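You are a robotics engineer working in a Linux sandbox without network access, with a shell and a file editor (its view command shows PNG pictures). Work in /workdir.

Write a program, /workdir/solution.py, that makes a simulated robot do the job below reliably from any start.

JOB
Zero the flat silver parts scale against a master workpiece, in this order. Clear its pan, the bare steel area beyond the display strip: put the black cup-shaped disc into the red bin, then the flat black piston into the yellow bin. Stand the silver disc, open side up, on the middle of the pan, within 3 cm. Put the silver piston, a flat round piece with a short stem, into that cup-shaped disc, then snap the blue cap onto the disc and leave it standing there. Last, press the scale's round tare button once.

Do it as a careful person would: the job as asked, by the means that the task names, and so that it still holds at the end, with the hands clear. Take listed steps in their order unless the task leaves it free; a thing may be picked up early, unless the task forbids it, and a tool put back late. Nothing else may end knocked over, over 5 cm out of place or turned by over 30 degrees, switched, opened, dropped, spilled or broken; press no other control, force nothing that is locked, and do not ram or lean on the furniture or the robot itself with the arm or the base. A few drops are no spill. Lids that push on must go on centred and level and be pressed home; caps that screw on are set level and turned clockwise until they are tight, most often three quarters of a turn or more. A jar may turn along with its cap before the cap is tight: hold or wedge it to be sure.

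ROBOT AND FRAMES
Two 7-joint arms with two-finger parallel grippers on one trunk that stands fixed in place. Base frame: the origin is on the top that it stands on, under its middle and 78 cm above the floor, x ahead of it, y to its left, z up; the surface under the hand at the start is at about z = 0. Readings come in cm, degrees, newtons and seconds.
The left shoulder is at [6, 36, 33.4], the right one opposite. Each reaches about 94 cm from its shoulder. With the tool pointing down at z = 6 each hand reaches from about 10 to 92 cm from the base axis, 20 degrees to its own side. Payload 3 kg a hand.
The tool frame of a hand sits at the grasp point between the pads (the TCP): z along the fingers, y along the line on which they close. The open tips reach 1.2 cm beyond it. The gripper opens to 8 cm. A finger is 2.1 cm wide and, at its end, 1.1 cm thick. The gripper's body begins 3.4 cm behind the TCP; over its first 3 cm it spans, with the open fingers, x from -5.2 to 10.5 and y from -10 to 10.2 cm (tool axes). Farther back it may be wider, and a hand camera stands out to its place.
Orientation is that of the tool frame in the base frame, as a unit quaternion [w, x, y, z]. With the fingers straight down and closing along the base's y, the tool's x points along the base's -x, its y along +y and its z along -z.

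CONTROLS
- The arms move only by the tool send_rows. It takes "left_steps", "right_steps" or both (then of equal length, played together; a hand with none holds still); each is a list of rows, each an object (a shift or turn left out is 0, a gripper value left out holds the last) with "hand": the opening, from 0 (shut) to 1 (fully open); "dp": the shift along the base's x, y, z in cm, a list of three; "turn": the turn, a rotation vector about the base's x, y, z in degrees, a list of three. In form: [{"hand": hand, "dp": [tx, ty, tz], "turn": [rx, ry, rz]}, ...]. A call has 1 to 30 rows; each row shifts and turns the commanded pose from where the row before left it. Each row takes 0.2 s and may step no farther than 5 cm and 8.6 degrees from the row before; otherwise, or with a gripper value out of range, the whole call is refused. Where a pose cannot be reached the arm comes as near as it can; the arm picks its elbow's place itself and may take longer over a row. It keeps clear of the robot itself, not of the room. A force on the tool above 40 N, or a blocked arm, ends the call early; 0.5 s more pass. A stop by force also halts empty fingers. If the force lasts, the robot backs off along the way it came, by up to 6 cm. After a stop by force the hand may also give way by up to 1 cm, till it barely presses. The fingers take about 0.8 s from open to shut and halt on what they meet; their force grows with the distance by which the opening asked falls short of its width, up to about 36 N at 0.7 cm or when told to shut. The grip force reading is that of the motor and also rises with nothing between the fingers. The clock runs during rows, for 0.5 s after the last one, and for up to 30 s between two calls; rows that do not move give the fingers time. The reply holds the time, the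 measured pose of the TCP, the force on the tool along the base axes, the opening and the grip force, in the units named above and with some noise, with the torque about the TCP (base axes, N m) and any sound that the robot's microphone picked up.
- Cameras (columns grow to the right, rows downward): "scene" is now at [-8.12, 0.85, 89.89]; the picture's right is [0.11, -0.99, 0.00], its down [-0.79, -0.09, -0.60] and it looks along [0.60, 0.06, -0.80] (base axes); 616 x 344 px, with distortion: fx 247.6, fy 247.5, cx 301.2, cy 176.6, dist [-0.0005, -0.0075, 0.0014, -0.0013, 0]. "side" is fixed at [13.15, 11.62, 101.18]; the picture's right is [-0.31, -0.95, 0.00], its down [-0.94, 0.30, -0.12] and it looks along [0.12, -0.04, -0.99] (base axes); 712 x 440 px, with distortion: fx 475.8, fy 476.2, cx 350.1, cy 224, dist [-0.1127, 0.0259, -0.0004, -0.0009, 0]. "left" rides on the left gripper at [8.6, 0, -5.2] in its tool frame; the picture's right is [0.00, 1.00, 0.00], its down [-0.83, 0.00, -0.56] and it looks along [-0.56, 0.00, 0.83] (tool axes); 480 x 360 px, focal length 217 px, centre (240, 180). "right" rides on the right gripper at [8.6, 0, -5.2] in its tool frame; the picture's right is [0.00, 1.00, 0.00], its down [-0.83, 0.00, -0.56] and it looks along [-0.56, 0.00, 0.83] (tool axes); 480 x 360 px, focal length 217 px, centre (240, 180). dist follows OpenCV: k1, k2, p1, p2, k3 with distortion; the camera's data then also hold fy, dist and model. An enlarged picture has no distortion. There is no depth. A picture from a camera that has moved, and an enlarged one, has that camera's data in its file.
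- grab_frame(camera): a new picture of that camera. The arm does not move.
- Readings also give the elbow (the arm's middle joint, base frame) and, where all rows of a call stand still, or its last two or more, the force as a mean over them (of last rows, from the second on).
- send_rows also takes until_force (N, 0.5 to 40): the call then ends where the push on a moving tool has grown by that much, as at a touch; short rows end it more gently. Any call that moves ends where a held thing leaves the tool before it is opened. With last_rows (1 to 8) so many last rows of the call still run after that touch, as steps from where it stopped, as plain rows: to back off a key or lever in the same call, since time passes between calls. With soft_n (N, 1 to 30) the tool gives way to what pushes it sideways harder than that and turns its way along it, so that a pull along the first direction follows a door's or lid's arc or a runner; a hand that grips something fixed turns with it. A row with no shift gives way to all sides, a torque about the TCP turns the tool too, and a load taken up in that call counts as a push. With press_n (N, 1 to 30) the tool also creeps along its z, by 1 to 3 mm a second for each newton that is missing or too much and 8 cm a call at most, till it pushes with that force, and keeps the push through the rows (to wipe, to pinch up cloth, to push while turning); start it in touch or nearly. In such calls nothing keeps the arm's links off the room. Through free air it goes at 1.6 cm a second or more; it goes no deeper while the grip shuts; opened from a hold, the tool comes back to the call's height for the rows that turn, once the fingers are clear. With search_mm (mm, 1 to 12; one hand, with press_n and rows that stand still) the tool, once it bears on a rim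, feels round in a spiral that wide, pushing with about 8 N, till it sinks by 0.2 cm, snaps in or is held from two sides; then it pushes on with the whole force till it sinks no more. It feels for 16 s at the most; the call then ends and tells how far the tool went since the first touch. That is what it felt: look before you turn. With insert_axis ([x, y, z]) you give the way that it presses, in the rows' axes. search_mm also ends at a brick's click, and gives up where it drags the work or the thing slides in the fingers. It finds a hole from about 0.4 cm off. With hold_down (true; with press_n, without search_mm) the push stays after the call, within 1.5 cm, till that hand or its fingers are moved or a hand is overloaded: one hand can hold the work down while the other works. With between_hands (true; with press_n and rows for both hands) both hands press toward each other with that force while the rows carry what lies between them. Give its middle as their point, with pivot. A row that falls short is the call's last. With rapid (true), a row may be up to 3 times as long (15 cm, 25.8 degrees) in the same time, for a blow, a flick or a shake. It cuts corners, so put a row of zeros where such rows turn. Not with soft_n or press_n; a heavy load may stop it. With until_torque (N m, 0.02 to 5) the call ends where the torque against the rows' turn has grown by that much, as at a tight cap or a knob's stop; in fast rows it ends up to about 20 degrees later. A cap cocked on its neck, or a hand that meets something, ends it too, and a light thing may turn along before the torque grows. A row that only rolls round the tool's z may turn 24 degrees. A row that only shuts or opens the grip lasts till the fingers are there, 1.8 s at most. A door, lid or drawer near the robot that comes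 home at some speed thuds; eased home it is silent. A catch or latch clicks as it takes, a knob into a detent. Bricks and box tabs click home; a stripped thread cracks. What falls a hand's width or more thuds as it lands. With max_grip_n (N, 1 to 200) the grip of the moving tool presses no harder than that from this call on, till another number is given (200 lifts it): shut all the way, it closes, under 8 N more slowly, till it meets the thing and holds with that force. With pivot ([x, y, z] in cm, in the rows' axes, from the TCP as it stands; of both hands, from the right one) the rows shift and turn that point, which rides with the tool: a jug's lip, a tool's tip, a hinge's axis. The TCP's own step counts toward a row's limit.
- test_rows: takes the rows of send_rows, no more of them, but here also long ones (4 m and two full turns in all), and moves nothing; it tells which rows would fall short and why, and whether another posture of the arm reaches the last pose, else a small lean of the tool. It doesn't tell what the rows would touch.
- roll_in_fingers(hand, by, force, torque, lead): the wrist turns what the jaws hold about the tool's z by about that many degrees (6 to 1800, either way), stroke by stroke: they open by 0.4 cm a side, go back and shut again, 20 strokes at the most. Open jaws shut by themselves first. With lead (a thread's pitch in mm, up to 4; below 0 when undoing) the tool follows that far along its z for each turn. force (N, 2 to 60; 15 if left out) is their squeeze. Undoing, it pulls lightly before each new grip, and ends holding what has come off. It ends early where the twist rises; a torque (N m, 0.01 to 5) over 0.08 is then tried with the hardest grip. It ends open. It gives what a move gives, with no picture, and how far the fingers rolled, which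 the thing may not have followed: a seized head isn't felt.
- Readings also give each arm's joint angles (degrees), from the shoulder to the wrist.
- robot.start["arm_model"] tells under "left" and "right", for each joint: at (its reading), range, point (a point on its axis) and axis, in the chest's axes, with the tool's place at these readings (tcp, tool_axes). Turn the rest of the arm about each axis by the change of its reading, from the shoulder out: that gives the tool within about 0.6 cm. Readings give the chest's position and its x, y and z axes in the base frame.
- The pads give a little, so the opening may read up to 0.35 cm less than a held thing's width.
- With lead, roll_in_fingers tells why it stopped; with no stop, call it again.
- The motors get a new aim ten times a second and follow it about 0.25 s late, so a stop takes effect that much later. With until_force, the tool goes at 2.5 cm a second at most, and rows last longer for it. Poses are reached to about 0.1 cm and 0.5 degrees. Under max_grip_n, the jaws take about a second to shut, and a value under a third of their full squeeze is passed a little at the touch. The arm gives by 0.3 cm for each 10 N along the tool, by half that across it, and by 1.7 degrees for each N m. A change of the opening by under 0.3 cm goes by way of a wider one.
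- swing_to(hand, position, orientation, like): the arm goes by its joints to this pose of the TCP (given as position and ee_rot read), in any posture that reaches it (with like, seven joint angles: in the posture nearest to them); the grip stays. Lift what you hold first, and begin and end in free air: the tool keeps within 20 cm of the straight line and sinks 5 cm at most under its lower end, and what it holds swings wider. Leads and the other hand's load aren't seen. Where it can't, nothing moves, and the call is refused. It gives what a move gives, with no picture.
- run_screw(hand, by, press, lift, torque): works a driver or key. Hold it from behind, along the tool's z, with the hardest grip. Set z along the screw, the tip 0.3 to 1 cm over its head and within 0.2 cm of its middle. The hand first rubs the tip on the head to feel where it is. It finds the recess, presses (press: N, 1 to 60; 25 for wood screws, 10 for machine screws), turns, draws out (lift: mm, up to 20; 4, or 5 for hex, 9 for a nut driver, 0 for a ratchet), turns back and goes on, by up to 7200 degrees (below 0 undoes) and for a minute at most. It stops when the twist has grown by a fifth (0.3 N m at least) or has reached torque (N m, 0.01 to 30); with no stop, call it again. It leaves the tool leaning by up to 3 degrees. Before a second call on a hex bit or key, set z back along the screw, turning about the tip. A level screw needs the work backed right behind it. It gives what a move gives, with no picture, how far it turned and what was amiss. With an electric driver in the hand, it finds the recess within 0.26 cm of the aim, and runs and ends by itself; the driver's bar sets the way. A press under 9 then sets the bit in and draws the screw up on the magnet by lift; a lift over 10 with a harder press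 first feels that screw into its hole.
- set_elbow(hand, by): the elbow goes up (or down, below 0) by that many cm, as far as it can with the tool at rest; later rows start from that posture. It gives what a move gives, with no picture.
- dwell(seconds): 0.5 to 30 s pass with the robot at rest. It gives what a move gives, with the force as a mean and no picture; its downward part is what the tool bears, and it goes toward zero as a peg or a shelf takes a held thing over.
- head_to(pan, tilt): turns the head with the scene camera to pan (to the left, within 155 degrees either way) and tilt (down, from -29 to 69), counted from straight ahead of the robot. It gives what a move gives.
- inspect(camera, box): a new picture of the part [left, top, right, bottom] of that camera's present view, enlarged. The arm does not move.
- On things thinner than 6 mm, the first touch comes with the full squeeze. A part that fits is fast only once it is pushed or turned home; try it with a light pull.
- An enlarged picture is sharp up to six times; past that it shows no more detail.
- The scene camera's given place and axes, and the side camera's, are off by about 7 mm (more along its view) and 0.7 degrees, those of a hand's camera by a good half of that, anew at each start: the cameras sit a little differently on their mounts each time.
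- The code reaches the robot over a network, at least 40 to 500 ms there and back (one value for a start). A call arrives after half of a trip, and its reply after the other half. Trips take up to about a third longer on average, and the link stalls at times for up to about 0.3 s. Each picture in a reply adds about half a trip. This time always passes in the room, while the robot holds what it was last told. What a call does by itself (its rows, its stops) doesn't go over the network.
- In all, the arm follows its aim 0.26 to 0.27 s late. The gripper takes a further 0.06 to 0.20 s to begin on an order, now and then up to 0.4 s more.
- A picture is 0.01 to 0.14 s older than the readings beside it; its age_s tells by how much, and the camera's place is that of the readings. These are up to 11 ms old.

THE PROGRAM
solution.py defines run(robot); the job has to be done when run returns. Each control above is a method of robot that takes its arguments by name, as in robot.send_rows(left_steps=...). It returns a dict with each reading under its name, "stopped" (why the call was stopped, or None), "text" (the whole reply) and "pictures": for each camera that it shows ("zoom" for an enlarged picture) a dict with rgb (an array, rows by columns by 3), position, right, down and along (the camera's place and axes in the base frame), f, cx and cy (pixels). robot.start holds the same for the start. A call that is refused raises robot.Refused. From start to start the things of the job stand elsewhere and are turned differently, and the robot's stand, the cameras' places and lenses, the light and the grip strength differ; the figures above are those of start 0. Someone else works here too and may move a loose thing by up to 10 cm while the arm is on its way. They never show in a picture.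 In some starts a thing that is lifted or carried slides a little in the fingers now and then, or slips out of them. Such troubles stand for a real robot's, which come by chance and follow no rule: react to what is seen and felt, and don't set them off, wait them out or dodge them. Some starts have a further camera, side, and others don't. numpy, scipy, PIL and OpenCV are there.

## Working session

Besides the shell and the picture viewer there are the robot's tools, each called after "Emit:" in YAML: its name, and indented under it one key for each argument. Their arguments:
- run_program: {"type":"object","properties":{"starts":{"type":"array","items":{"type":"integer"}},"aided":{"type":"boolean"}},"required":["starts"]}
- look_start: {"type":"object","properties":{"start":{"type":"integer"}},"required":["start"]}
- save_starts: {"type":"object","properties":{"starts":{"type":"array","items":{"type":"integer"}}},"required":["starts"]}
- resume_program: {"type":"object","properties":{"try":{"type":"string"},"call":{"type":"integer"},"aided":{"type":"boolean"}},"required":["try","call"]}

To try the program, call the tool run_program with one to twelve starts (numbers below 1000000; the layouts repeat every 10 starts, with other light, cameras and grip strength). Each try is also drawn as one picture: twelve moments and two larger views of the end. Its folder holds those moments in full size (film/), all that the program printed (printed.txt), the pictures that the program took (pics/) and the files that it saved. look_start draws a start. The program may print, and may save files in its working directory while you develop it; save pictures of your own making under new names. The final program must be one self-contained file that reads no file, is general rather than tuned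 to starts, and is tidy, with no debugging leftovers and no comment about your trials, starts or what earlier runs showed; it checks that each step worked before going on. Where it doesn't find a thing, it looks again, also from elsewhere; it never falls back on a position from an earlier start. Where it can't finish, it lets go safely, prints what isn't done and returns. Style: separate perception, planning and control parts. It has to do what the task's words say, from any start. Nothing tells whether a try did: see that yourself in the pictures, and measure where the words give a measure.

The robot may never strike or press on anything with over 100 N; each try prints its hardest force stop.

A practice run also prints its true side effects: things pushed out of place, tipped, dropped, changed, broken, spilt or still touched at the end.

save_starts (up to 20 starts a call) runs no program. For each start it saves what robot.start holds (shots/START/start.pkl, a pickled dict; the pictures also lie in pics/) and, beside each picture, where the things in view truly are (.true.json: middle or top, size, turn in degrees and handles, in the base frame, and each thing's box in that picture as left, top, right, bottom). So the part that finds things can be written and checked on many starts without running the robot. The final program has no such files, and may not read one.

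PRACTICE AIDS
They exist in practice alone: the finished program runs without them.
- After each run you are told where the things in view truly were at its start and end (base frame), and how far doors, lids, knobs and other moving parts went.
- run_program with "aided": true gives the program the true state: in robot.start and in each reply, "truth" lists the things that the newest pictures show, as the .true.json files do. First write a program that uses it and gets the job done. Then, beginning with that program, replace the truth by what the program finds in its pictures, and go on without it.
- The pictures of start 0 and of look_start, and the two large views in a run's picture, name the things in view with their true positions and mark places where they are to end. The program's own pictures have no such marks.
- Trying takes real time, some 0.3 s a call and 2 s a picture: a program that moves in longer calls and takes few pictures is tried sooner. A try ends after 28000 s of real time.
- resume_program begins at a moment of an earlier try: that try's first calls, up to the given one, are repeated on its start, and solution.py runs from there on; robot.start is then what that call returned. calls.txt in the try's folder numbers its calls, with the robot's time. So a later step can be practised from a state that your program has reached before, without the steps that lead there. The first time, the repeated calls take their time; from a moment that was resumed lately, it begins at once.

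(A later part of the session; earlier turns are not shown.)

Emit:
run_program:
  starts: [766976,900106,911217,922328,933439,944540,955651,966762,977873,988984,990095,901236]

```text
start 766976: the program ran to its end; ended at 350 s after 202 calls; force stops 0; side effects: none; picture: runs/081_start766976/film.png
truly, at the start (base frame, cm): disc middle [26.9, 1.2, 2.9], turned -35.0 degrees; rejects bin middle [38.2, 29.2, 2.5], turned -23.0 degrees; piston middle [35.4, 6.0, 2.6], turned 106.0 degrees; pistons bin middle [41.5, -18.4, 2.5], turned 107.0 degrees; disc middle [19.7, 17.7, 1.3], turned -88.0 degrees; parts scale pan top [31.8, 6.1, 1.8], turned -90.0 degrees; piston middle [40.5, 10.0, 0.8], turned 0.0 degrees; parts scale tare button middle [23.8, 0.9, 1.9], slid to -0.0 (shut 0.0, open 0.2); pallet plate middle [49.5, 9.8, 13.0], turned 0.0 degrees; emergency stop middle [39.0, 44.9, 8.1], slid to 0.0 (shut 0.0, open 0.8); disc middle [46.4, 16.1, 16.1], turned 0.0 degrees; belt speed dial middle [34.1, 53.5, 6.4], turned to 0.0 degrees (shut -45.0, open 45.0); main switch middle [39.6, 60.3, 6.4], turned to 90.0 degrees (shut 0.0, open 90.0); destination switch middle [34.3, 60.3, 6.4], turned to -45.0 degrees (shut -45.0, open 45.0); cap middle [40.5, -6.0, 0.4], turned 0.0 degrees; pallet gate middle [37.1, 70.0, 13.5], slid to 0.0 (shut 0.0, open 2.4)
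truly, at the end (base frame, cm): disc middle [37.8, 29.4, 1.4], turned -85.0 degrees; rejects bin middle [38.2, 29.2, 2.5], turned -23.0 degrees; piston middle [41.7, -18.3, 1.1], turned 107.0 degrees; pistons bin middle [41.5, -18.4, 2.5], turned 107.0 degrees; disc middle [31.1, 5.8, 3.1], turned -86.0 degrees; parts scale pan top [31.8, 6.1, 1.8], turned -90.0 degrees; piston middle [31.1, 5.8, 3.1], turned 7.0 degrees; parts scale tare button middle [23.8, 0.9, 1.9], slid to -0.0 (shut 0.0, open 0.2); pallet gate middle [37.1, 70.0, 13.5], slid to 0.0 (shut 0.0, open 2.4); destination switch middle [34.3, 60.3, 6.4], turned to -45.0 degrees (shut -45.0, open 45.0); belt speed dial middle [34.1, 53.5, 6.4], turned to 0.0 degrees (shut -45.0, open 45.0); main switch middle [39.6, 60.3, 6.4], turned to 90.0 degrees (shut 0.0, open 90.0); emergency stop middle [39.0, 44.9, 8.1], slid to 0.0 (shut 0.0, open 0.8); press lever middle [33.5, 95.5, 32.0], turned to -0.0 degrees (shut 0.0, open 90.0); disc tray middle [16.5, 60.0, 0.8], turned 0.0 degrees
truly, parts that move: parts scale tare button slides from 0 (shut) to 2 (open) mm: -0 at the start, -0 to -0 on the way, -0 at the end; emergency stop slides from 0 (shut) to 8 (open) mm: 0 at the start, 0 to 0 on the way, 0 at the end; belt speed dial turns from -45 (shut) to 45 (open) degrees: 0 at the start, 0 to 0 on the way, 0 at the end; main switch turns from 0 (shut) to 90 (open) degrees: 90 at the start, 90 to 90 on the way, 90 at the end; destination switch turns from -45 (shut) to 45 (open) degrees: -45 at the start, -45 to -45 on the way, -45 at the end; pallet gate slides from 0 (shut) to 24 (open) mm: 0 at the start, 0 to 0 on the way, 0 at the end; conveyor stop button slides from 0 (shut) to 4 (open) mm: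 -0 at the start, -0 to -0 on the way, -0 at the end; conveyor start button slides from 0 (shut) to 4 (open) mm: -0 at the start, -0 to -0 on the way, -0 at the end
Done.

start 900106: the program ran to its end; ended at 339 s after 203 calls; force stops 0; side effects: none; picture: runs/081_start900106/film.png
truly, at the start (base frame, cm): disc middle [26.9, 1.2, 2.9], turned -35.0 degrees; rejects bin middle [38.2, 29.2, 2.5], turned -23.0 degrees; piston middle [35.4, 6.0, 2.6], turned 106.0 degrees; pistons bin middle [41.5, -18.4, 2.5], turned 107.0 degrees; disc middle [19.7, 17.7, 1.3], turned -88.0 degrees; parts scale pan top [31.8, 6.1, 1.8], turned -90.0 degrees; piston middle [40.5, 10.0, 0.8], turned 0.0 degrees; parts scale tare button middle [23.8, 0.9, 1.9], slid to -0.0 (shut 0.0, open 0.2); disc middle [46.4, 16.1, 16.1], turned 0.0 degrees; pallet plate middle [49.5, 9.8, 13.0], turned 0.0 degrees; emergency stop middle [39.0, 44.9, 8.1], slid to 0.0 (shut 0.0, open 0.8); conveyor stop button middle [33.2, 44.9, 6.0], slid to -0.0 (shut 0.0, open 0.4); conveyor start button middle [33.2, 48.8, 6.0], slid to -0.0 (shut 0.0, open 0.4); belt speed dial middle [34.1, 53.5, 6.4], turned to 0.0 degrees (shut -45.0, open 45.0); cap middle [40.5, -6.0, 0.4], turned 0.0 degrees; main switch middle [39.6, 60.3, 6.4], turned to 90.0 degrees (shut 0.0, open 90.0)
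truly, at the end (base frame, cm): disc middle [38.8, 28.3, 1.4], turned -121.0 degrees; rejects bin middle [38.2, 29.2, 2.5], turned -23.0 degrees; piston middle [41.3, -18.6, 1.1], turned 112.0 degrees; pistons bin middle [41.5, -18.4, 2.5], turned 107.0 degrees; disc middle [31.8, 6.4, 3.1], turned -94.0 degrees; parts scale pan top [31.8, 6.1, 1.8], turned -90.0 degrees; piston middle [31.8, 6.4, 3.1], turned 15.0 degrees; parts scale tare button middle [23.7, 0.9, 1.9], slid to -0.0 (shut 0.0, open 0.2); pallet gate middle [37.1, 70.0, 13.5], slid to 0.0 (shut 0.0, open 2.4); destination switch middle [34.3, 60.3, 6.4], turned to -45.0 degrees (shut -45.0, open 45.0); belt speed dial middle [34.1, 53.5, 6.4], turned to 0.0 degrees (shut -45.0, open 45.0); main switch middle [39.6, 60.3, 6.4], turned to 90.0 degrees (shut 0.0, open 90.0); emergency stop middle [39.0, 44.9, 8.1], slid to 0.0 (shut 0.0, open 0.8); conveyor start button middle [33.2, 48.8, 6.0], slid to -0.0 (shut 0.0, open 0.4); conveyor stop button middle [33.2, 44.9, 6.0], slid to -0.0 (shut 0.0, open 0.4)
truly, parts that move: parts scale tare button slides from 0 (shut) to 2 (open) mm: -0 at the start, -0 to -0 on the way, -0 at the end; emergency stop slides from 0 (shut) to 8 (open) mm: 0 at the start, 0 to 0 on the way, 0 at the end; conveyor stop button slides from 0 (shut) to 4 (open) mm: -0 at the start, -0 to -0 on the way, -0 at the end; conveyor start button slides from 0 (shut) to 4 (open) mm: -0 at the start, -0 to -0 on the way, -0 at the end; belt speed dial turns from -45 (shut) to 45 (open) degrees: 0 at the start, 0 to 0 on the way, 0 at the end; main switch turns from 0 (shut) to 90 (open) degrees: 90 at the start, 90 to 90 on the way, 90 at the end; pallet gate slides from 0 (shut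) to 24 (open) mm: 0 at the start, 0 to 0 on the way, 0 at the end; destination switch turns from -45 (shut) to 45 (open) degrees: -45 at the start, -45 to -45 on the way, -45 at the end
Setback: the black disc slipped out of the fingers.
Setback: the black piston slipped out of the fingers.
Setback: the silver disc was no longer under the fingers.
Done.

start 911217: the program ran to its end; ended at 319 s after 181 calls; force stops 0; side effects: none; picture: runs/081_start911217/film.png
truly, at the start (base frame, cm): disc middle [40.8, 1.3, 2.9], turned -11.0 degrees; rejects bin middle [38.3, 28.0, 2.5], turned 21.0 degrees; piston middle [37.0, 6.8, 2.6], turned -168.0 degrees; pistons bin middle [47.9, -24.4, 2.5], turned 166.0 degrees; disc middle [34.9, 14.4, 1.3], turned 76.0 degrees; parts scale pan top [36.7, 1.1, 1.8], turned -90.0 degrees; piston middle [47.3, 9.6, 0.8], turned 2.0 degrees; parts scale tare button middle [28.7, -4.1, 1.9], slid to -0.0 (shut 0.0, open 0.2); emergency stop middle [49.0, 39.9, 8.1], slid to 0.0 (shut 0.0, open 0.8); conveyor stop button middle [43.2, 39.9, 6.0], slid to -0.0 (shut 0.0, open 0.4); disc middle [56.4, 11.1, 16.1], turned 0.0 degrees; conveyor start button middle [43.2, 43.8, 6.0], slid to -0.0 (shut 0.0, open 0.4); belt speed dial middle [44.1, 48.5, 6.4], turned to 0.0 degrees (shut -45.0, open 45.0); pallet plate middle [59.5, 4.8, 13.0], turned 0.0 degrees; main switch middle [49.6, 55.3, 6.4], turned to 90.0 degrees (shut 0.0, open 90.0); destination switch middle [44.3, 55.3, 6.4], turned to -45.0 degrees (shut -45.0, open 45.0)
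truly, at the end (base frame, cm): disc middle [38.2, 27.8, 1.4], turned 9.0 degrees; rejects bin middle [38.2, 28.0, 2.5], turned 21.0 degrees; piston middle [47.9, -24.6, 1.1], turned -171.0 degrees; pistons bin middle [47.9, -24.4, 2.5], turned 166.0 degrees; disc middle [36.5, 0.9, 3.1], turned 75.0 degrees; parts scale pan top [36.7, 1.1, 1.8], turned -90.0 degrees; piston middle [36.5, 0.9, 3.1], turned 2.0 degrees; parts scale tare button middle [28.7, -4.1, 1.9], slid to -0.0 (shut 0.0, open 0.2); pallet gate middle [47.1, 65.0, 13.5], slid to 0.0 (shut 0.0, open 2.4); destination switch middle [44.3, 55.3, 6.4], turned to -45.0 degrees (shut -45.0, open 45.0); belt speed dial middle [44.1, 48.5, 6.4], turned to 0.0 degrees (shut -45.0, open 45.0); main switch middle [49.6, 55.3, 6.4], turned to 90.0 degrees (shut 0.0, open 90.0); conveyor start button middle [43.2, 43.8, 6.0], slid to -0.0 (shut 0.0, open 0.4); emergency stop middle [49.0, 39.9, 8.1], slid to 0.0 (shut 0.0, open 0.8); conveyor stop button middle [43.2, 39.9, 6.0], slid to -0.0 (shut 0.0, open 0.4); disc tray middle [26.5, 55.0, 0.8], turned 0.0 degrees
truly, parts that move: parts scale tare button slides from 0 (shut) to 2 (open) mm: -0 at the start, -0 to -0 on the way, -0 at the end; emergency stop slides from 0 (shut) to 8 (open) mm: 0 at the start, 0 to 0 on the way, 0 at the end; conveyor stop button slides from 0 (shut) to 4 (open) mm: -0 at the start, -0 to -0 on the way, -0 at the end; conveyor start button slides from 0 (shut) to 4 (open) mm: -0 at the start, -0 to -0 on the way, -0 at the end; belt speed dial turns from -45 (shut) to 45 (open) degrees: 0 at the start, 0 to 0 on the way, 0 at the end; main switch turns from 0 (shut) to 90 (open) degrees: 90 at the start, 90 to 90 on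 the way, 90 at the end; destination switch turns from -45 (shut) to 45 (open) degrees: -45 at the start, -45 to -45 on the way, -45 at the end; pallet gate slides from 0 (shut) to 24 (open) mm: 0 at the start, 0 to 0 on the way, 0 at the end
Done.

start 922328: the program ran to its end; ended at 423 s after 233 calls; force stops 0; side effects: none; picture: runs/081_start922328/film.png
truly, at the start (base frame, cm): disc middle [22.1, -13.1, 2.9], turned 97.0 degrees; rejects bin middle [23.7, 18.7, 2.5], turned -157.0 degrees; piston middle [23.3, -4.4, 2.6], turned 0.0 degrees; pistons bin middle [27.2, -35.9, 2.5], turned -140.0 degrees; disc middle [14.9, 6.4, 1.3], turned 97.0 degrees; parts scale pan top [23.3, -7.9, 1.8], turned -90.0 degrees; piston middle [39.8, 0.6, 0.8], turned 28.0 degrees; parts scale tare button middle [15.3, -13.1, 1.9], slid to -0.0 (shut 0.0, open 0.2); disc middle [46.4, 11.1, 16.1], turned 0.0 degrees; pallet plate middle [49.5, 4.8, 13.0], turned 0.0 degrees; cap middle [32.0, -20.0, 0.4], turned 0.0 degrees
truly, at the end (base frame, cm): disc middle [23.5, 18.7, 1.4], turned 143.0 degrees; rejects bin middle [23.7, 18.7, 2.5], turned -157.0 degrees; piston middle [28.6, -34.2, 1.1], turned -9.0 degrees; pistons bin middle [27.2, -35.9, 2.5], turned -140.0 degrees; disc middle [23.2, -7.7, 3.1], turned 90.0 degrees; parts scale pan top [23.3, -7.9, 1.8], turned -90.0 degrees; piston middle [23.1, -7.7, 3.1], turned 30.0 degrees; parts scale tare button middle [15.3, -13.1, 1.9], slid to -0.0 (shut 0.0, open 0.2); pallet gate middle [37.1, 65.0, 13.5], slid to 0.0 (shut 0.0, open 2.4); press lever middle [33.5, 90.5, 32.0], turned to -0.0 degrees (shut 0.0, open 90.0); destination switch middle [34.3, 55.3, 6.4], turned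 to -45.0 degrees (shut -45.0, open 45.0); main switch middle [39.6, 55.3, 6.4], turned to 90.0 degrees (shut 0.0, open 90.0); belt speed dial middle [34.1, 48.5, 6.4], turned to 0.0 degrees (shut -45.0, open 45.0); emergency stop middle [39.0, 39.9, 8.1], slid to 0.0 (shut 0.0, open 0.8); conveyor start button middle [33.2, 43.8, 6.0], slid to -0.0 (shut 0.0, open 0.4); conveyor stop button middle [33.2, 39.9, 6.0], slid to -0.0 (shut 0.0, open 0.4)
truly, parts that move: parts scale tare button slides from 0 (shut) to 2 (open) mm: -0 at the start, -0 to -0 on the way, -0 at the end; pallet gate slides from 0 (shut) to 24 (open) mm: 0 at the start, 0 to 0 on the way, 0 at the end; press lever turns from 0 (shut) to 90 (open) degrees: -0 at the start, -0 to -0 on the way, -0 at the end; destination switch turns from -45 (shut) to 45 (open) degrees: -45 at the start, -45 to -45 on the way, -45 at the end; main switch turns from 0 (shut) to 90 (open) degrees: 90 at the start, 90 to 90 on the way, 90 at the end; belt speed dial turns from -45 (shut) to 45 (open) degrees: 0 at the start, 0 to 0 on the way, 0 at the end; emergency stop slides from 0 (shut) to 8 (open) mm: 0 at the start, 0 to 0 on the way, 0 at the end; conveyor start button slides from 0 (shut) to 4 (open) mm: -0 at the start, -0 to -0 on the way, -0 at the end
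Setback: the silver disc slipped out of the fingers.
Done.

start 933439: the program ran to its end; ended at 405 s after 214 calls; force stops 0; side effects: none; picture: runs/081_start933439/film.png
truly, at the start (base frame, cm): disc middle [30.7, -10.6, 2.9], turned 72.0 degrees; rejects bin middle [32.4, 23.5, 2.5], turned 101.0 degrees; piston middle [29.7, -3.0, 2.6], turned 47.0 degrees; pistons bin middle [37.8, -38.9, 2.5], turned -180.0 degrees; disc middle [29.2, 9.7, 1.3], turned -141.0 degrees; parts scale pan top [28.3, -7.9, 1.8], turned -90.0 degrees; piston middle [44.6, 0.3, 0.8], turned -21.0 degrees; parts scale tare button middle [20.3, -13.1, 1.9], slid to -0.0 (shut 0.0, open 0.2); disc middle [51.4, 6.1, 16.1], turned 0.0 degrees; pallet plate middle [54.5, -0.2, 13.0], turned 0.0 degrees; emergency stop middle [44.0, 34.9, 8.1], slid to 0.0 (shut 0.0, open 0.8); cap middle [37.0, -19.9, 0.4], turned 0.0 degrees; conveyor stop button middle [38.2, 34.9, 6.0], slid to -0.0 (shut 0.0, open 0.4); conveyor start button middle [38.2, 38.8, 6.0], slid to -0.0 (shut 0.0, open 0.4); parts scale middle [26.5, -7.9, 0.9], turned -90.0 degrees; belt speed dial middle [39.1, 43.5, 6.4], turned to 0.0 degrees (shut -45.0, open 45.0)
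truly, at the end (base frame, cm): disc middle [31.7, 23.2, 1.4], turned 52.0 degrees; rejects bin middle [32.4, 23.5, 2.5], turned 101.0 degrees; piston middle [39.8, -39.1, 1.1], turned -4.0 degrees; pistons bin middle [37.8, -38.9, 2.5], turned -180.0 degrees; disc middle [28.2, -7.4, 3.1], turned -142.0 degrees; parts scale pan top [28.3, -7.9, 1.8], turned -90.0 degrees; piston middle [28.1, -7.4, 3.1], turned -51.0 degrees; parts scale tare button middle [20.3, -13.1, 1.9], slid to -0.0 (shut 0.0, open 0.2); pallet gate middle [42.1, 60.0, 13.5], slid to 0.0 (shut 0.0, open 2.4); destination switch middle [39.3, 50.3, 6.4], turned to -45.0 degrees (shut -45.0, open 45.0); main switch middle [44.6, 50.3, 6.4], turned to 90.0 degrees (shut 0.0, open 90.0); belt speed dial middle [39.1, 43.5, 6.4], turned to 0.0 degrees (shut -45.0, open 45.0); conveyor start button middle [38.2, 38.8, 6.0], slid to -0.0 (shut 0.0, open 0.4); emergency stop middle [44.0, 34.9, 8.1], slid to 0.0 (shut 0.0, open 0.8); measure button middle [28.6, 71.0, 2.7], slid to -0.0 (shut 0.0, open 0.4); conveyor stop button middle [38.2, 34.9, 6.0], slid to -0.0 (shut 0.0, open 0.4)
truly, parts that move: parts scale tare button slides from 0 (shut) to 2 (open) mm: -0 at the start, -0 to -0 on the way, -0 at the end; emergency stop slides from 0 (shut) to 8 (open) mm: 0 at the start, 0 to 0 on the way, 0 at the end; conveyor stop button slides from 0 (shut) to 4 (open) mm: -0 at the start, -0 to -0 on the way, -0 at the end; conveyor start button slides from 0 (shut) to 4 (open) mm: -0 at the start, -0 to -0 on the way, -0 at the end; belt speed dial turns from -45 (shut) to 45 (open) degrees: 0 at the start, 0 to 0 on the way, 0 at the end; pallet gate slides from 0 (shut) to 24 (open) mm: 0 at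 the start, 0 to 0 on the way, 0 at the end; destination switch turns from -45 (shut) to 45 (open) degrees: -45 at the start, -45 to -45 on the way, -45 at the end; main switch turns from 0 (shut) to 90 (open) degrees: 90 at the start, 90 to 90 on the way, 90 at the end
Done.

start 944540: the program ran to its end; ended at 348 s after 197 calls; force stops 0; side effects: none; picture: runs/081_start944540/film.png
truly, at the start (base frame, cm): disc middle [30.8, 6.7, 2.9], turned -151.0 degrees; rejects bin middle [39.5, 31.0, 2.5], turned -84.0 degrees; piston middle [36.3, 13.3, 2.6], turned -117.0 degrees; pistons bin middle [49.5, -13.6, 2.5], turned 88.0 degrees; disc middle [25.3, 22.3, 1.3], turned 169.0 degrees; parts scale pan top [33.3, 10.2, 1.8], turned -90.0 degrees; piston middle [48.0, 10.4, 0.8], turned -123.0 degrees; parts scale tare button middle [25.3, 5.0, 1.9], slid to -0.0 (shut 0.0, open 0.2); emergency stop middle [49.0, 44.9, 8.1], slid to 0.0 (shut 0.0, open 0.8); conveyor stop button middle [43.2, 44.9, 6.0], slid to -0.0 (shut 0.0, open 0.4); conveyor start button middle [43.2, 48.8, 6.0], slid to -0.0 (shut 0.0, open 0.4); belt speed dial middle [44.1, 53.5, 6.4], turned to 0.0 degrees (shut -45.0, open 45.0); pallet plate middle [59.5, 9.8, 13.0], turned 0.0 degrees; main switch middle [49.6, 60.3, 6.4], turned to 90.0 degrees (shut 0.0, open 90.0); pallet gate middle [47.1, 70.0, 13.5], slid to 0.0 (shut 0.0, open 2.4); destination switch middle [44.3, 60.3, 6.4], turned to -45.0 degrees (shut -45.0, open 45.0)
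truly, at the end (base frame, cm): disc middle [39.7, 30.9, 1.4], turned 178.0 degrees; rejects bin middle [39.5, 31.0, 2.5], turned -84.0 degrees; piston middle [50.0, -13.8, 1.1], turned -146.0 degrees; pistons bin middle [49.5, -13.6, 2.5], turned 88.0 degrees; disc middle [33.0, 10.6, 3.1], turned -179.0 degrees; parts scale pan top [33.3, 10.2, 1.8], turned -90.0 degrees; piston middle [33.0, 10.6, 3.1], turned -119.0 degrees; parts scale tare button middle [25.3, 5.0, 1.9], slid to -0.0 (shut 0.0, open 0.2); pallet gate middle [47.1, 70.0, 13.5], slid to 0.0 (shut 0.0, open 2.4); belt speed dial middle [44.1, 53.5, 6.4], turned to 0.0 degrees (shut -45.0, open 45.0); destination switch middle [44.3, 60.3, 6.4], turned to -45.0 degrees (shut -45.0, open 45.0); conveyor start button middle [43.2, 48.8, 6.0], slid to -0.0 (shut 0.0, open 0.4); main switch middle [49.6, 60.3, 6.4], turned to 90.0 degrees (shut 0.0, open 90.0); emergency stop middle [49.0, 44.9, 8.1], slid to 0.0 (shut 0.0, open 0.8); conveyor stop button middle [43.2, 44.9, 6.0], slid to -0.0 (shut 0.0, open 0.4); press lever middle [43.5, 95.5, 32.0], turned to -0.0 degrees (shut 0.0, open 90.0)
truly, parts that move: parts scale tare button slides from 0 (shut) to 2 (open) mm: -0 at the start, -0 to -0 on the way, -0 at the end; emergency stop slides from 0 (shut) to 8 (open) mm: 0 at the start, 0 to 0 on the way, 0 at the end; conveyor stop button slides from 0 (shut) to 4 (open) mm: -0 at the start, -0 to -0 on the way, -0 at the end; conveyor start button slides from 0 (shut) to 4 (open) mm: -0 at the start, -0 to -0 on the way, -0 at the end; belt speed dial turns from -45 (shut) to 45 (open) degrees: 0 at the start, 0 to 0 on the way, 0 at the end; main switch turns from 0 (shut) to 90 (open)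 degrees: 90 at the start, 90 to 90 on the way, 90 at the end; pallet gate slides from 0 (shut) to 24 (open) mm: 0 at the start, 0 to 0 on the way, 0 at the end; destination switch turns from -45 (shut) to 45 (open) degrees: -45 at the start, -45 to -45 on the way, -45 at the end
Setback: the black disc was not where it had been seen.
Done.

start 955651: the program ran to its end; ended at 384 s after 213 calls; force stops 0; side effects: none; picture: runs/081_start955651/film.png
truly, at the start (base frame, cm): disc middle [26.0, -6.3, 2.9], turned 133.0 degrees; rejects bin middle [30.3, 30.7, 2.5], turned 11.0 degrees; piston middle [30.8, 4.4, 2.6], turned 67.0 degrees; pistons bin middle [35.9, -24.0, 2.5], turned -4.0 degrees; disc middle [24.5, 16.5, 1.3], turned -167.0 degrees; parts scale pan top [28.3, -0.5, 1.8], turned -90.0 degrees; piston middle [39.4, 4.1, 0.8], turned -43.0 degrees; parts scale tare button middle [20.3, -5.7, 1.9], slid to -0.0 (shut 0.0, open 0.2); disc middle [51.4, 16.1, 16.1], turned 0.0 degrees; pallet plate middle [54.5, 9.8, 13.0], turned 0.0 degrees; emergency stop middle [44.0, 44.9, 8.1], slid to 0.0 (shut 0.0, open 0.8); conveyor stop button middle [38.2, 44.9, 6.0], slid to -0.0 (shut 0.0, open 0.4); conveyor start button middle [38.2, 48.8, 6.0], slid to -0.0 (shut 0.0, open 0.4); belt speed dial middle [39.1, 53.5, 6.4], turned to 0.0 degrees (shut -45.0, open 45.0); cap middle [37.0, -12.5, 0.4], turned 0.0 degrees
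truly, at the end (base frame, cm): disc middle [30.2, 30.1, 1.4], turned 153.0 degrees; rejects bin middle [30.3, 30.7, 2.5], turned 12.0 degrees; piston middle [35.8, -23.9, 1.1], turned 57.0 degrees; pistons bin middle [35.9, -24.0, 2.5], turned -4.0 degrees; disc middle [28.1, -0.3, 3.1], turned -162.0 degrees; parts scale pan top [28.3, -0.5, 1.8], turned -90.0 degrees; piston middle [28.1, -0.3, 3.1], turned -41.0 degrees; parts scale tare button middle [20.3, -5.7, 1.9], slid to -0.0 (shut 0.0, open 0.2); pallet gate middle [42.1, 70.0, 13.5], slid to 0.0 (shut 0.0, open 2.4); belt speed dial middle [39.1, 53.5, 6.4], turned to 0.0 degrees (shut -45.0, open 45.0); destination switch middle [39.3, 60.3, 6.4], turned to -45.0 degrees (shut -45.0, open 45.0); conveyor start button middle [38.2, 48.8, 6.0], slid to -0.0 (shut 0.0, open 0.4); main switch middle [44.6, 60.3, 6.4], turned to 90.0 degrees (shut 0.0, open 90.0); emergency stop middle [44.0, 44.9, 8.1], slid to 0.0 (shut 0.0, open 0.8); conveyor stop button middle [38.2, 44.9, 6.0], slid to -0.0 (shut 0.0, open 0.4); disc tray middle [21.5, 60.0, 0.8], turned 0.0 degrees
truly, parts that move: parts scale tare button slides from 0 (shut) to 2 (open) mm: -0 at the start, -0 to -0 on the way, -0 at the end; emergency stop slides from 0 (shut) to 8 (open) mm: 0 at the start, 0 to 0 on the way, 0 at the end; conveyor stop button slides from 0 (shut) to 4 (open) mm: -0 at the start, -0 to -0 on the way, -0 at the end; conveyor start button slides from 0 (shut) to 4 (open) mm: -0 at the start, -0 to -0 on the way, -0 at the end; belt speed dial turns from -45 (shut) to 45 (open) degrees: 0 at the start, 0 to 0 on the way, 0 at the end; pallet gate slides from 0 (shut) to 24 (open) mm: 0 at the start, 0 to 0 on the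 way, 0 at the end; destination switch turns from -45 (shut) to 45 (open) degrees: -45 at the start, -45 to -45 on the way, -45 at the end; main switch turns from 0 (shut) to 90 (open) degrees: 90 at the start, 90 to 90 on the way, 90 at the end
Done.

start 966762: the program ran to its end; ended at 365 s after 211 calls; force stops 0; side effects: none; picture: runs/081_start966762/film.png
truly, at the start (base frame, cm): disc middle [26.4, -9.1, 2.9], turned 82.0 degrees; rejects bin middle [28.5, 18.9, 2.5], turned -75.0 degrees; piston middle [24.3, -2.6, 2.6], turned -93.0 degrees; pistons bin middle [39.5, -29.2, 2.5], turned 172.0 degrees; disc middle [15.5, 9.5, 1.3], turned 166.0 degrees; parts scale pan top [23.3, -4.8, 1.8], turned -90.0 degrees; piston middle [35.5, -1.4, 0.8], turned -10.0 degrees; parts scale tare button middle [15.3, -10.0, 1.9], slid to -0.0 (shut 0.0, open 0.2); disc middle [46.4, 11.1, 16.1], turned 0.0 degrees; pallet plate middle [49.5, 4.8, 13.0], turned 0.0 degrees; emergency stop middle [39.0, 39.9, 8.1], slid to 0.0 (shut 0.0, open 0.8); cap middle [32.0, -16.8, 0.4], turned 0.0 degrees; conveyor stop button middle [33.2, 39.9, 6.0], slid to -0.0 (shut 0.0, open 0.4); conveyor start button middle [33.2, 43.8, 6.0], slid to -0.0 (shut 0.0, open 0.4); belt speed dial middle [34.1, 48.5, 6.4], turned to 0.0 degrees (shut -45.0, open 45.0)
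truly, at the end (base frame, cm): disc middle [29.0, 19.2, 1.4], turned 52.0 degrees; rejects bin middle [28.5, 18.9, 2.5], turned -75.0 degrees; piston middle [42.1, -28.9, 1.1], turned -104.0 degrees; pistons bin middle [39.5, -29.2, 2.5], turned 172.0 degrees; disc middle [23.2, -5.0, 3.1], turned 165.0 degrees; parts scale pan top [23.3, -4.8, 1.8], turned -90.0 degrees; piston middle [23.2, -5.0, 3.1], turned 29.0 degrees; parts scale tare button middle [15.3, -10.0, 1.9], slid to -0.0 (shut 0.0, open 0.2); pallet gate middle [37.1, 65.0, 13.5], slid to 0.0 (shut 0.0, open 2.4); press lever middle [33.5, 90.5, 32.0], turned to -0.0 degrees (shut 0.0, open 90.0); destination switch middle [34.3, 55.3, 6.4], turned to -45.0 degrees (shut -45.0, open 45.0); main switch middle [39.6, 55.3, 6.4], turned to 90.0 degrees (shut 0.0, open 90.0); belt speed dial middle [34.1, 48.5, 6.4], turned to 0.0 degrees (shut -45.0, open 45.0); emergency stop middle [39.0, 39.9, 8.1], slid to 0.0 (shut 0.0, open 0.8); conveyor start button middle [33.2, 43.8, 6.0], slid to -0.0 (shut 0.0, open 0.4); conveyor stop button middle [33.2, 39.9, 6.0], slid to -0.0 (shut 0.0, open 0.4)
truly, parts that move: parts scale tare button slides from 0 (shut) to 2 (open) mm: -0 at the start, -0 to -0 on the way, -0 at the end; emergency stop slides from 0 (shut) to 8 (open) mm: 0 at the start, 0 to 0 on the way, 0 at the end; conveyor stop button slides from 0 (shut) to 4 (open) mm: -0 at the start, -0 to -0 on the way, -0 at the end; conveyor start button slides from 0 (shut) to 4 (open) mm: -0 at the start, -0 to -0 on the way, -0 at the end; belt speed dial turns from -45 (shut) to 45 (open) degrees: 0 at the start, 0 to 0 on the way, 0 at the end; pallet gate slides from 0 (shut) to 24 (open)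 mm: 0 at the start, 0 to 0 on the way, 0 at the end; destination switch turns from -45 (shut) to 45 (open) degrees: -45 at the start, -45 to -45 on the way, -45 at the end; main switch turns from 0 (shut) to 90 (open) degrees: 90 at the start, 90 to 90 on the way, 90 at the end
Done.

start 977873: the program ran to its end; ended at 339 s after 180 calls; force stops 0; side effects: none; picture: runs/081_start977873/film.png
truly, at the start (base frame, cm): disc middle [25.1, 2.6, 2.9], turned -81.0 degrees; rejects bin middle [26.4, 27.0, 2.5], turned -171.0 degrees; piston middle [23.5, 10.1, 2.6], turned 99.0 degrees; pistons bin middle [40.6, -28.5, 2.5], turned 78.0 degrees; disc middle [17.5, 17.0, 1.3], turned 0.0 degrees; parts scale pan top [20.8, 6.1, 1.8], turned -90.0 degrees; piston middle [36.9, 4.2, 0.8], turned -70.0 degrees; parts scale tare button middle [12.8, 0.9, 1.9], slid to -0.0 (shut 0.0, open 0.2); emergency stop middle [39.0, 44.9, 8.1], slid to 0.0 (shut 0.0, open 0.8); pallet plate middle [49.5, 9.8, 13.0], turned 0.0 degrees; conveyor stop button middle [33.2, 44.9, 6.0], slid to -0.0 (shut 0.0, open 0.4); conveyor start button middle [33.2, 48.8, 6.0], slid to -0.0 (shut 0.0, open 0.4); main switch middle [39.6, 60.3, 6.4], turned to 90.0 degrees (shut 0.0, open 90.0); belt speed dial middle [34.1, 53.5, 6.4], turned to 0.0 degrees (shut -45.0, open 45.0); disc middle [46.4, 16.1, 16.1], turned 0.0 degrees; destination switch middle [34.3, 60.3, 6.4], turned to -45.0 degrees (shut -45.0, open 45.0)
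truly, at the end (base frame, cm): disc middle [26.6, 26.9, 1.4], turned -60.0 degrees; rejects bin middle [26.4, 27.0, 2.5], turned -171.0 degrees; piston middle [41.2, -28.8, 1.1], turned 39.0 degrees; pistons bin middle [40.6, -28.5, 2.5], turned 78.0 degrees; disc middle [20.3, 6.1, 3.1], turned 0.0 degrees; parts scale pan top [20.8, 6.1, 1.8], turned -90.0 degrees; piston middle [20.3, 6.1, 3.1], turned -61.0 degrees; parts scale tare button middle [12.8, 0.9, 1.9], slid to -0.0 (shut 0.0, open 0.2); pallet gate middle [37.1, 70.0, 13.5], slid to 0.0 (shut 0.0, open 2.4); destination switch middle [34.3, 60.3, 6.4], turned to -45.0 degrees (shut -45.0, open 45.0); belt speed dial middle [34.1, 53.5, 6.4], turned to 0.0 degrees (shut -45.0, open 45.0); main switch middle [39.6, 60.3, 6.4], turned to 90.0 degrees (shut 0.0, open 90.0); emergency stop middle [39.0, 44.9, 8.1], slid to 0.0 (shut 0.0, open 0.8); conveyor start button middle [33.2, 48.8, 6.0], slid to -0.0 (shut 0.0, open 0.4); conveyor stop button middle [33.2, 44.9, 6.0], slid to -0.0 (shut 0.0, open 0.4)
truly, parts that move: parts scale tare button slides from 0 (shut) to 2 (open) mm: -0 at the start, -0 to -0 on the way, -0 at the end; emergency stop slides from 0 (shut) to 8 (open) mm: 0 at the start, 0 to 0 on the way, 0 at the end; conveyor stop button slides from 0 (shut) to 4 (open) mm: -0 at the start, -0 to -0 on the way, -0 at the end; conveyor start button slides from 0 (shut) to 4 (open) mm: -0 at the start, -0 to -0 on the way, -0 at the end; main switch turns from 0 (shut) to 90 (open) degrees: 90 at the start, 90 to 90 on the way, 90 at the end; belt speed dial turns from -45 (shut) to 45 (open) degrees: 0 at the start, 0 to 0 on the way, 0 at the end; destination switch turns from -45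 (shut) to 45 (open) degrees: -45 at the start, -45 to -45 on the way, -45 at the end; pallet gate slides from 0 (shut) to 24 (open) mm: 0 at the start, 0 to 0 on the way, 0 at the end
Done.

start 988984: the program ran to its end; ended at 330 s after 181 calls; force stops 0; side effects: none; picture: runs/081_start988984/film.png
truly, at the start (base frame, cm): disc middle [21.8, 0.5, 2.9], turned -160.0 degrees; rejects bin middle [32.3, 23.0, 2.5], turned -165.0 degrees; piston middle [18.1, 7.2, 2.6], turned 32.0 degrees; pistons bin middle [38.4, -29.0, 2.5], turned -23.0 degrees; disc middle [16.5, 18.2, 1.3], turned -55.0 degrees; parts scale pan top [23.3, 5.5, 1.8], turned -90.0 degrees; piston middle [35.9, 7.1, 0.8], turned -166.0 degrees; parts scale tare button middle [15.3, 0.3, 1.9], slid to -0.0 (shut 0.0, open 0.2); emergency stop middle [39.0, 39.9, 8.1], slid to 0.0 (shut 0.0, open 0.8); pallet plate middle [49.5, 4.8, 13.0], turned 0.0 degrees; disc middle [46.4, 11.1, 16.1], turned 0.0 degrees; conveyor stop button middle [33.2, 39.9, 6.0], slid to -0.0 (shut 0.0, open 0.4); conveyor start button middle [33.2, 43.8, 6.0], slid to -0.0 (shut 0.0, open 0.4); main switch middle [39.6, 55.3, 6.4], turned to 90.0 degrees (shut 0.0, open 90.0); belt speed dial middle [34.1, 48.5, 6.4], turned to 0.0 degrees (shut -45.0, open 45.0); destination switch middle [34.3, 55.3, 6.4], turned to -45.0 degrees (shut -45.0, open 45.0)
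truly, at the end (base frame, cm): disc middle [32.1, 22.9, 1.4], turned -150.0 degrees; rejects bin middle [32.3, 23.0, 2.5], turned -165.0 degrees; piston middle [37.9, -29.6, 1.1], turned 0.0 degrees; pistons bin middle [38.4, -29.0, 2.5], turned -23.0 degrees; disc middle [23.4, 5.7, 3.1], turned -47.0 degrees; parts scale pan top [23.3, 5.5, 1.8], turned -90.0 degrees; piston middle [23.3, 5.8, 3.1], turned -136.0 degrees; parts scale tare button middle [15.3, 0.3, 1.9], slid to -0.0 (shut 0.0, open 0.2); pallet gate middle [37.1, 65.0, 13.5], slid to 0.0 (shut 0.0, open 2.4); press lever middle [33.5, 90.5, 32.0], turned to -0.0 degrees (shut 0.0, open 90.0); destination switch middle [34.3, 55.3, 6.4], turned to -45.0 degrees (shut -45.0, open 45.0); main switch middle [39.6, 55.3, 6.4], turned to 90.0 degrees (shut 0.0, open 90.0); belt speed dial middle [34.1, 48.5, 6.4], turned to 0.0 degrees (shut -45.0, open 45.0); emergency stop middle [39.0, 39.9, 8.1], slid to 0.0 (shut 0.0, open 0.8); conveyor start button middle [33.2, 43.8, 6.0], slid to -0.0 (shut 0.0, open 0.4); conveyor stop button middle [33.2, 39.9, 6.0], slid to -0.0 (shut 0.0, open 0.4)
truly, parts that move: parts scale tare button slides from 0 (shut) to 2 (open) mm: -0 at the start, -0 to -0 on the way, -0 at the end; emergency stop slides from 0 (shut) to 8 (open) mm: 0 at the start, 0 to 0 on the way, 0 at the end; conveyor stop button slides from 0 (shut) to 4 (open) mm: -0 at the start, -0 to -0 on the way, -0 at the end; conveyor start button slides from 0 (shut) to 4 (open) mm: -0 at the start, -0 to -0 on the way, -0 at the end; main switch turns from 0 (shut) to 90 (open) degrees: 90 at the start, 90 to 90 on the way, 90 at the end; belt speed dial turns from -45 (shut) to 45 (open)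 degrees: 0 at the start, 0 to 0 on the way, 0 at the end; destination switch turns from -45 (shut) to 45 (open) degrees: -45 at the start, -45 to -45 on the way, -45 at the end; pallet gate slides from 0 (shut) to 24 (open) mm: 0 at the start, 0 to 0 on the way, 0 at the end
Done.

start 990095: the program ran to its end; ended at 389 s after 216 calls; force stops 0; side effects: none; picture: runs/081_start990095/film.png
truly, at the start (base frame, cm): disc middle [31.8, -8.2, 2.9], turned 38.0 degrees; rejects bin middle [29.0, 24.2, 2.5], turned -152.0 degrees; piston middle [26.2, 0.4, 2.6], turned -75.0 degrees; pistons bin middle [37.3, -34.8, 2.5], turned -7.0 degrees; disc middle [13.9, 10.1, 1.3], turned 53.0 degrees; parts scale pan top [28.3, -2.8, 1.8], turned -90.0 degrees; piston middle [39.3, 8.5, 0.8], turned 19.0 degrees; parts scale tare button middle [20.3, -8.0, 1.9], slid to -0.0 (shut 0.0, open 0.2); disc middle [51.4, 11.1, 16.1], turned 0.0 degrees; pallet plate middle [54.5, 4.8, 13.0], turned 0.0 degrees; emergency stop middle [44.0, 39.9, 8.1], slid to 0.0 (shut 0.0, open 0.8); cap middle [37.0, -14.9, 0.4], turned 0.0 degrees; conveyor stop button middle [38.2, 39.9, 6.0], slid to -0.0 (shut 0.0, open 0.4)
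truly, at the end (base frame, cm): disc middle [28.6, 23.9, 1.4], turned 87.0 degrees; rejects bin middle [29.0, 24.2, 2.5], turned -152.0 degrees; piston middle [37.2, -34.9, 1.1], turned -85.0 degrees; pistons bin middle [37.3, -34.8, 2.5], turned -7.0 degrees; disc middle [28.5, -3.1, 3.1], turned 51.0 degrees; parts scale pan top [28.3, -2.8, 1.8], turned -90.0 degrees; piston middle [28.4, -3.1, 3.1], turned 21.0 degrees; parts scale tare button middle [20.3, -8.0, 1.9], slid to -0.0 (shut 0.0, open 0.2); pallet gate middle [42.1, 65.0, 13.5], slid to 0.0 (shut 0.0, open 2.4); press lever middle [38.5, 90.5, 32.0], turned to -0.0 degrees (shut 0.0, open 90.0); destination switch middle [39.3, 55.3, 6.4], turned to -45.0 degrees (shut -45.0, open 45.0); belt speed dial middle [39.1, 48.5, 6.4], turned to 0.0 degrees (shut -45.0, open 45.0); main switch middle [44.6, 55.3, 6.4], turned to 90.0 degrees (shut 0.0, open 90.0); conveyor start button middle [38.2, 43.8, 6.0], slid to -0.0 (shut 0.0, open 0.4); emergency stop middle [44.0, 39.9, 8.1], slid to 0.0 (shut 0.0, open 0.8); conveyor stop button middle [38.2, 39.9, 6.0], slid to -0.0 (shut 0.0, open 0.4)
truly, parts that move: parts scale tare button slides from 0 (shut) to 2 (open) mm: -0 at the start, -0 to -0 on the way, -0 at the end; emergency stop slides from 0 (shut) to 8 (open) mm: 0 at the start, 0 to 0 on the way, 0 at the end; conveyor stop button slides from 0 (shut) to 4 (open) mm: -0 at the start, -0 to -0 on the way, -0 at the end; conveyor start button slides from 0 (shut) to 4 (open) mm: -0 at the start, -0 to -0 on the way, -0 at the end; pallet gate slides from 0 (shut) to 24 (open) mm: 0 at the start, 0 to 0 on the way, 0 at the end; press lever turns from 0 (shut) to 90 (open) degrees: -0 at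 the start, -0 to -0 on the way, -0 at the end; destination switch turns from -45 (shut) to 45 (open) degrees: -45 at the start, -45 to -45 on the way, -45 at the end; belt speed dial turns from -45 (shut) to 45 (open) degrees: 0 at the start, 0 to 0 on the way, 0 at the end
Done.

start 901236: the program ran to its end; ended at 345 s after 202 calls; force stops 0; side effects: none; picture: runs/081_start901236/film.png
truly, at the start (base frame, cm): disc middle [26.9, 1.2, 2.9], turned -35.0 degrees; rejects bin middle [38.2, 29.2, 2.5], turned -23.0 degrees; piston middle [35.4, 6.0, 2.6], turned 106.0 degrees; pistons bin middle [41.5, -18.4, 2.5], turned 107.0 degrees; disc middle [19.7, 17.7, 1.3], turned -88.0 degrees; parts scale pan top [31.8, 6.1, 1.8], turned -90.0 degrees; piston middle [40.5, 10.0, 0.8], turned 0.0 degrees; parts scale tare button middle [23.8, 0.9, 1.9], slid to -0.0 (shut 0.0, open 0.2); emergency stop middle [39.0, 44.9, 8.1], slid to 0.0 (shut 0.0, open 0.8); pallet plate middle [49.5, 9.8, 13.0], turned 0.0 degrees; conveyor stop button middle [33.2, 44.9, 6.0], slid to -0.0 (shut 0.0, open 0.4); conveyor start button middle [33.2, 48.8, 6.0], slid to -0.0 (shut 0.0, open 0.4); disc middle [46.4, 16.1, 16.1], turned 0.0 degrees; belt speed dial middle [34.1, 53.5, 6.4], turned to 0.0 degrees (shut -45.0, open 45.0); main switch middle [39.6, 60.3, 6.4], turned to 90.0 degrees (shut 0.0, open 90.0); destination switch middle [34.3, 60.3, 6.4], turned to -45.0 degrees (shut -45.0, open 45.0)
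truly, at the end (base frame, cm): disc middle [37.9, 28.9, 1.4], turned -59.0 degrees; rejects bin middle [38.2, 29.2, 2.5], turned -23.0 degrees; piston middle [41.6, -18.6, 1.1], turned 106.0 degrees; pistons bin middle [41.5, -18.4, 2.5], turned 107.0 degrees; disc middle [32.0, 6.5, 3.1], turned -90.0 degrees; parts scale pan top [31.8, 6.1, 1.8], turned -90.0 degrees; piston middle [32.1, 6.5, 3.1], turned 0.0 degrees; parts scale tare button middle [23.7, 0.9, 1.9], slid to -0.0 (shut 0.0, open 0.2); pallet gate middle [37.1, 70.0, 13.5], slid to 0.0 (shut 0.0, open 2.4); destination switch middle [34.3, 60.3, 6.4], turned to -45.0 degrees (shut -45.0, open 45.0); belt speed dial middle [34.1, 53.5, 6.4], turned to 0.0 degrees (shut -45.0, open 45.0); main switch middle [39.6, 60.3, 6.4], turned to 90.0 degrees (shut 0.0, open 90.0); emergency stop middle [39.0, 44.9, 8.1], slid to 0.0 (shut 0.0, open 0.8); conveyor start button middle [33.2, 48.8, 6.0], slid to -0.0 (shut 0.0, open 0.4); conveyor stop button middle [33.2, 44.9, 6.0], slid to -0.0 (shut 0.0, open 0.4); press lever middle [33.5, 95.5, 32.0], turned to -0.0 degrees (shut 0.0, open 90.0)
truly, parts that move: parts scale tare button slides from 0 (shut) to 2 (open) mm: -0 at the start, -0 to -0 on the way, -0 at the end; emergency stop slides from 0 (shut) to 8 (open) mm: 0 at the start, 0 to 0 on the way, 0 at the end; conveyor stop button slides from 0 (shut) to 4 (open) mm: -0 at the start, -0 to -0 on the way, -0 at the end; conveyor start button slides from 0 (shut) to 4 (open) mm: -0 at the start, -0 to -0 on the way, -0 at the end; belt speed dial turns from -45 (shut) to 45 (open) degrees: 0 at the start, 0 to 0 on the way, 0 at the end; main switch turns from 0 (shut) to 90 (open) degrees: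 90 at the start, 90 to 90 on the way, 90 at the end; destination switch turns from -45 (shut) to 45 (open) degrees: -45 at the start, -45 to -45 on the way, -45 at the end; pallet gate slides from 0 (shut) to 24 (open) mm: 0 at the start, 0 to 0 on the way, 0 at the end
Setback: the black disc was not where it had been seen.
Done.
```

```bash
cd /workdir && files=""; for d in runs/081_start*; do files="$files $(ls $d/pics/*_zoom.png | tail -2 | tr '\n' ' ')"; done; echo $files | tr ' ' '\n' | head -30; python dev/mont.py dev/m.png 6 $files; cat dev/mont.py
```

```text
runs/081_start766976/pics/227_zoom.png
runs/081_start766976/pics/233_zoom.png
runs/081_start900106/pics/226_zoom.png
runs/081_start900106/pics/231_zoom.png
runs/081_start901236/pics/226_zoom.png
runs/081_start901236/pics/232_zoom.png
runs/081_start911217/pics/206_zoom.png
runs/081_start911217/pics/212_zoom.png
runs/081_start922328/pics/260_zoom.png
runs/081_start922328/pics/265_zoom.png
runs/081_start933439/pics/242_zoom.png
runs/081_start933439/pics/247_zoom.png
runs/081_start944540/pics/223_zoom.png
runs/081_start944540/pics/228_zoom.png
runs/081_start955651/pics/241_zoom.png
runs/081_start955651/pics/246_zoom.png
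runs/081_start966762/pics/236_zoom.png
runs/081_start966762/pics/241_zoom.png
runs/081_start977873/pics/205_zoom.png
runs/081_start977873/pics/211_zoom.png
runs/081_start988984/pics/206_zoom.png
runs/081_start988984/pics/211_zoom.png
runs/081_start990095/pics/244_zoom.png
runs/081_start990095/pics/249_zoom.png
import sys
from PIL import Image, ImageDraw
out=sys.argv[1]; cols=int(sys.argv[2]); fs=sys.argv[3:]
ims=[Image.open(f).convert('RGB') for f in fs]
w=min(max(i.size[0] for i in ims),1900//cols); h=int(w*max(i.size[1]/i.size[0] for i in ims))
M=Image.new('RGB',(w*cols,h*((len(ims)+cols-1)//cols)))
for k,(i,f) in enumerate(zip(ims,fs)):
    i=i.resize((w,int(w*i.size[1]/i.size[0])),Image.LANCZOS); ImageDraw.Draw(i).text((3,3),f[-32:],fill=(255,255,0)); M.paste(i,((k%cols)*w,(k//cols)*h))
M.save(out)
```

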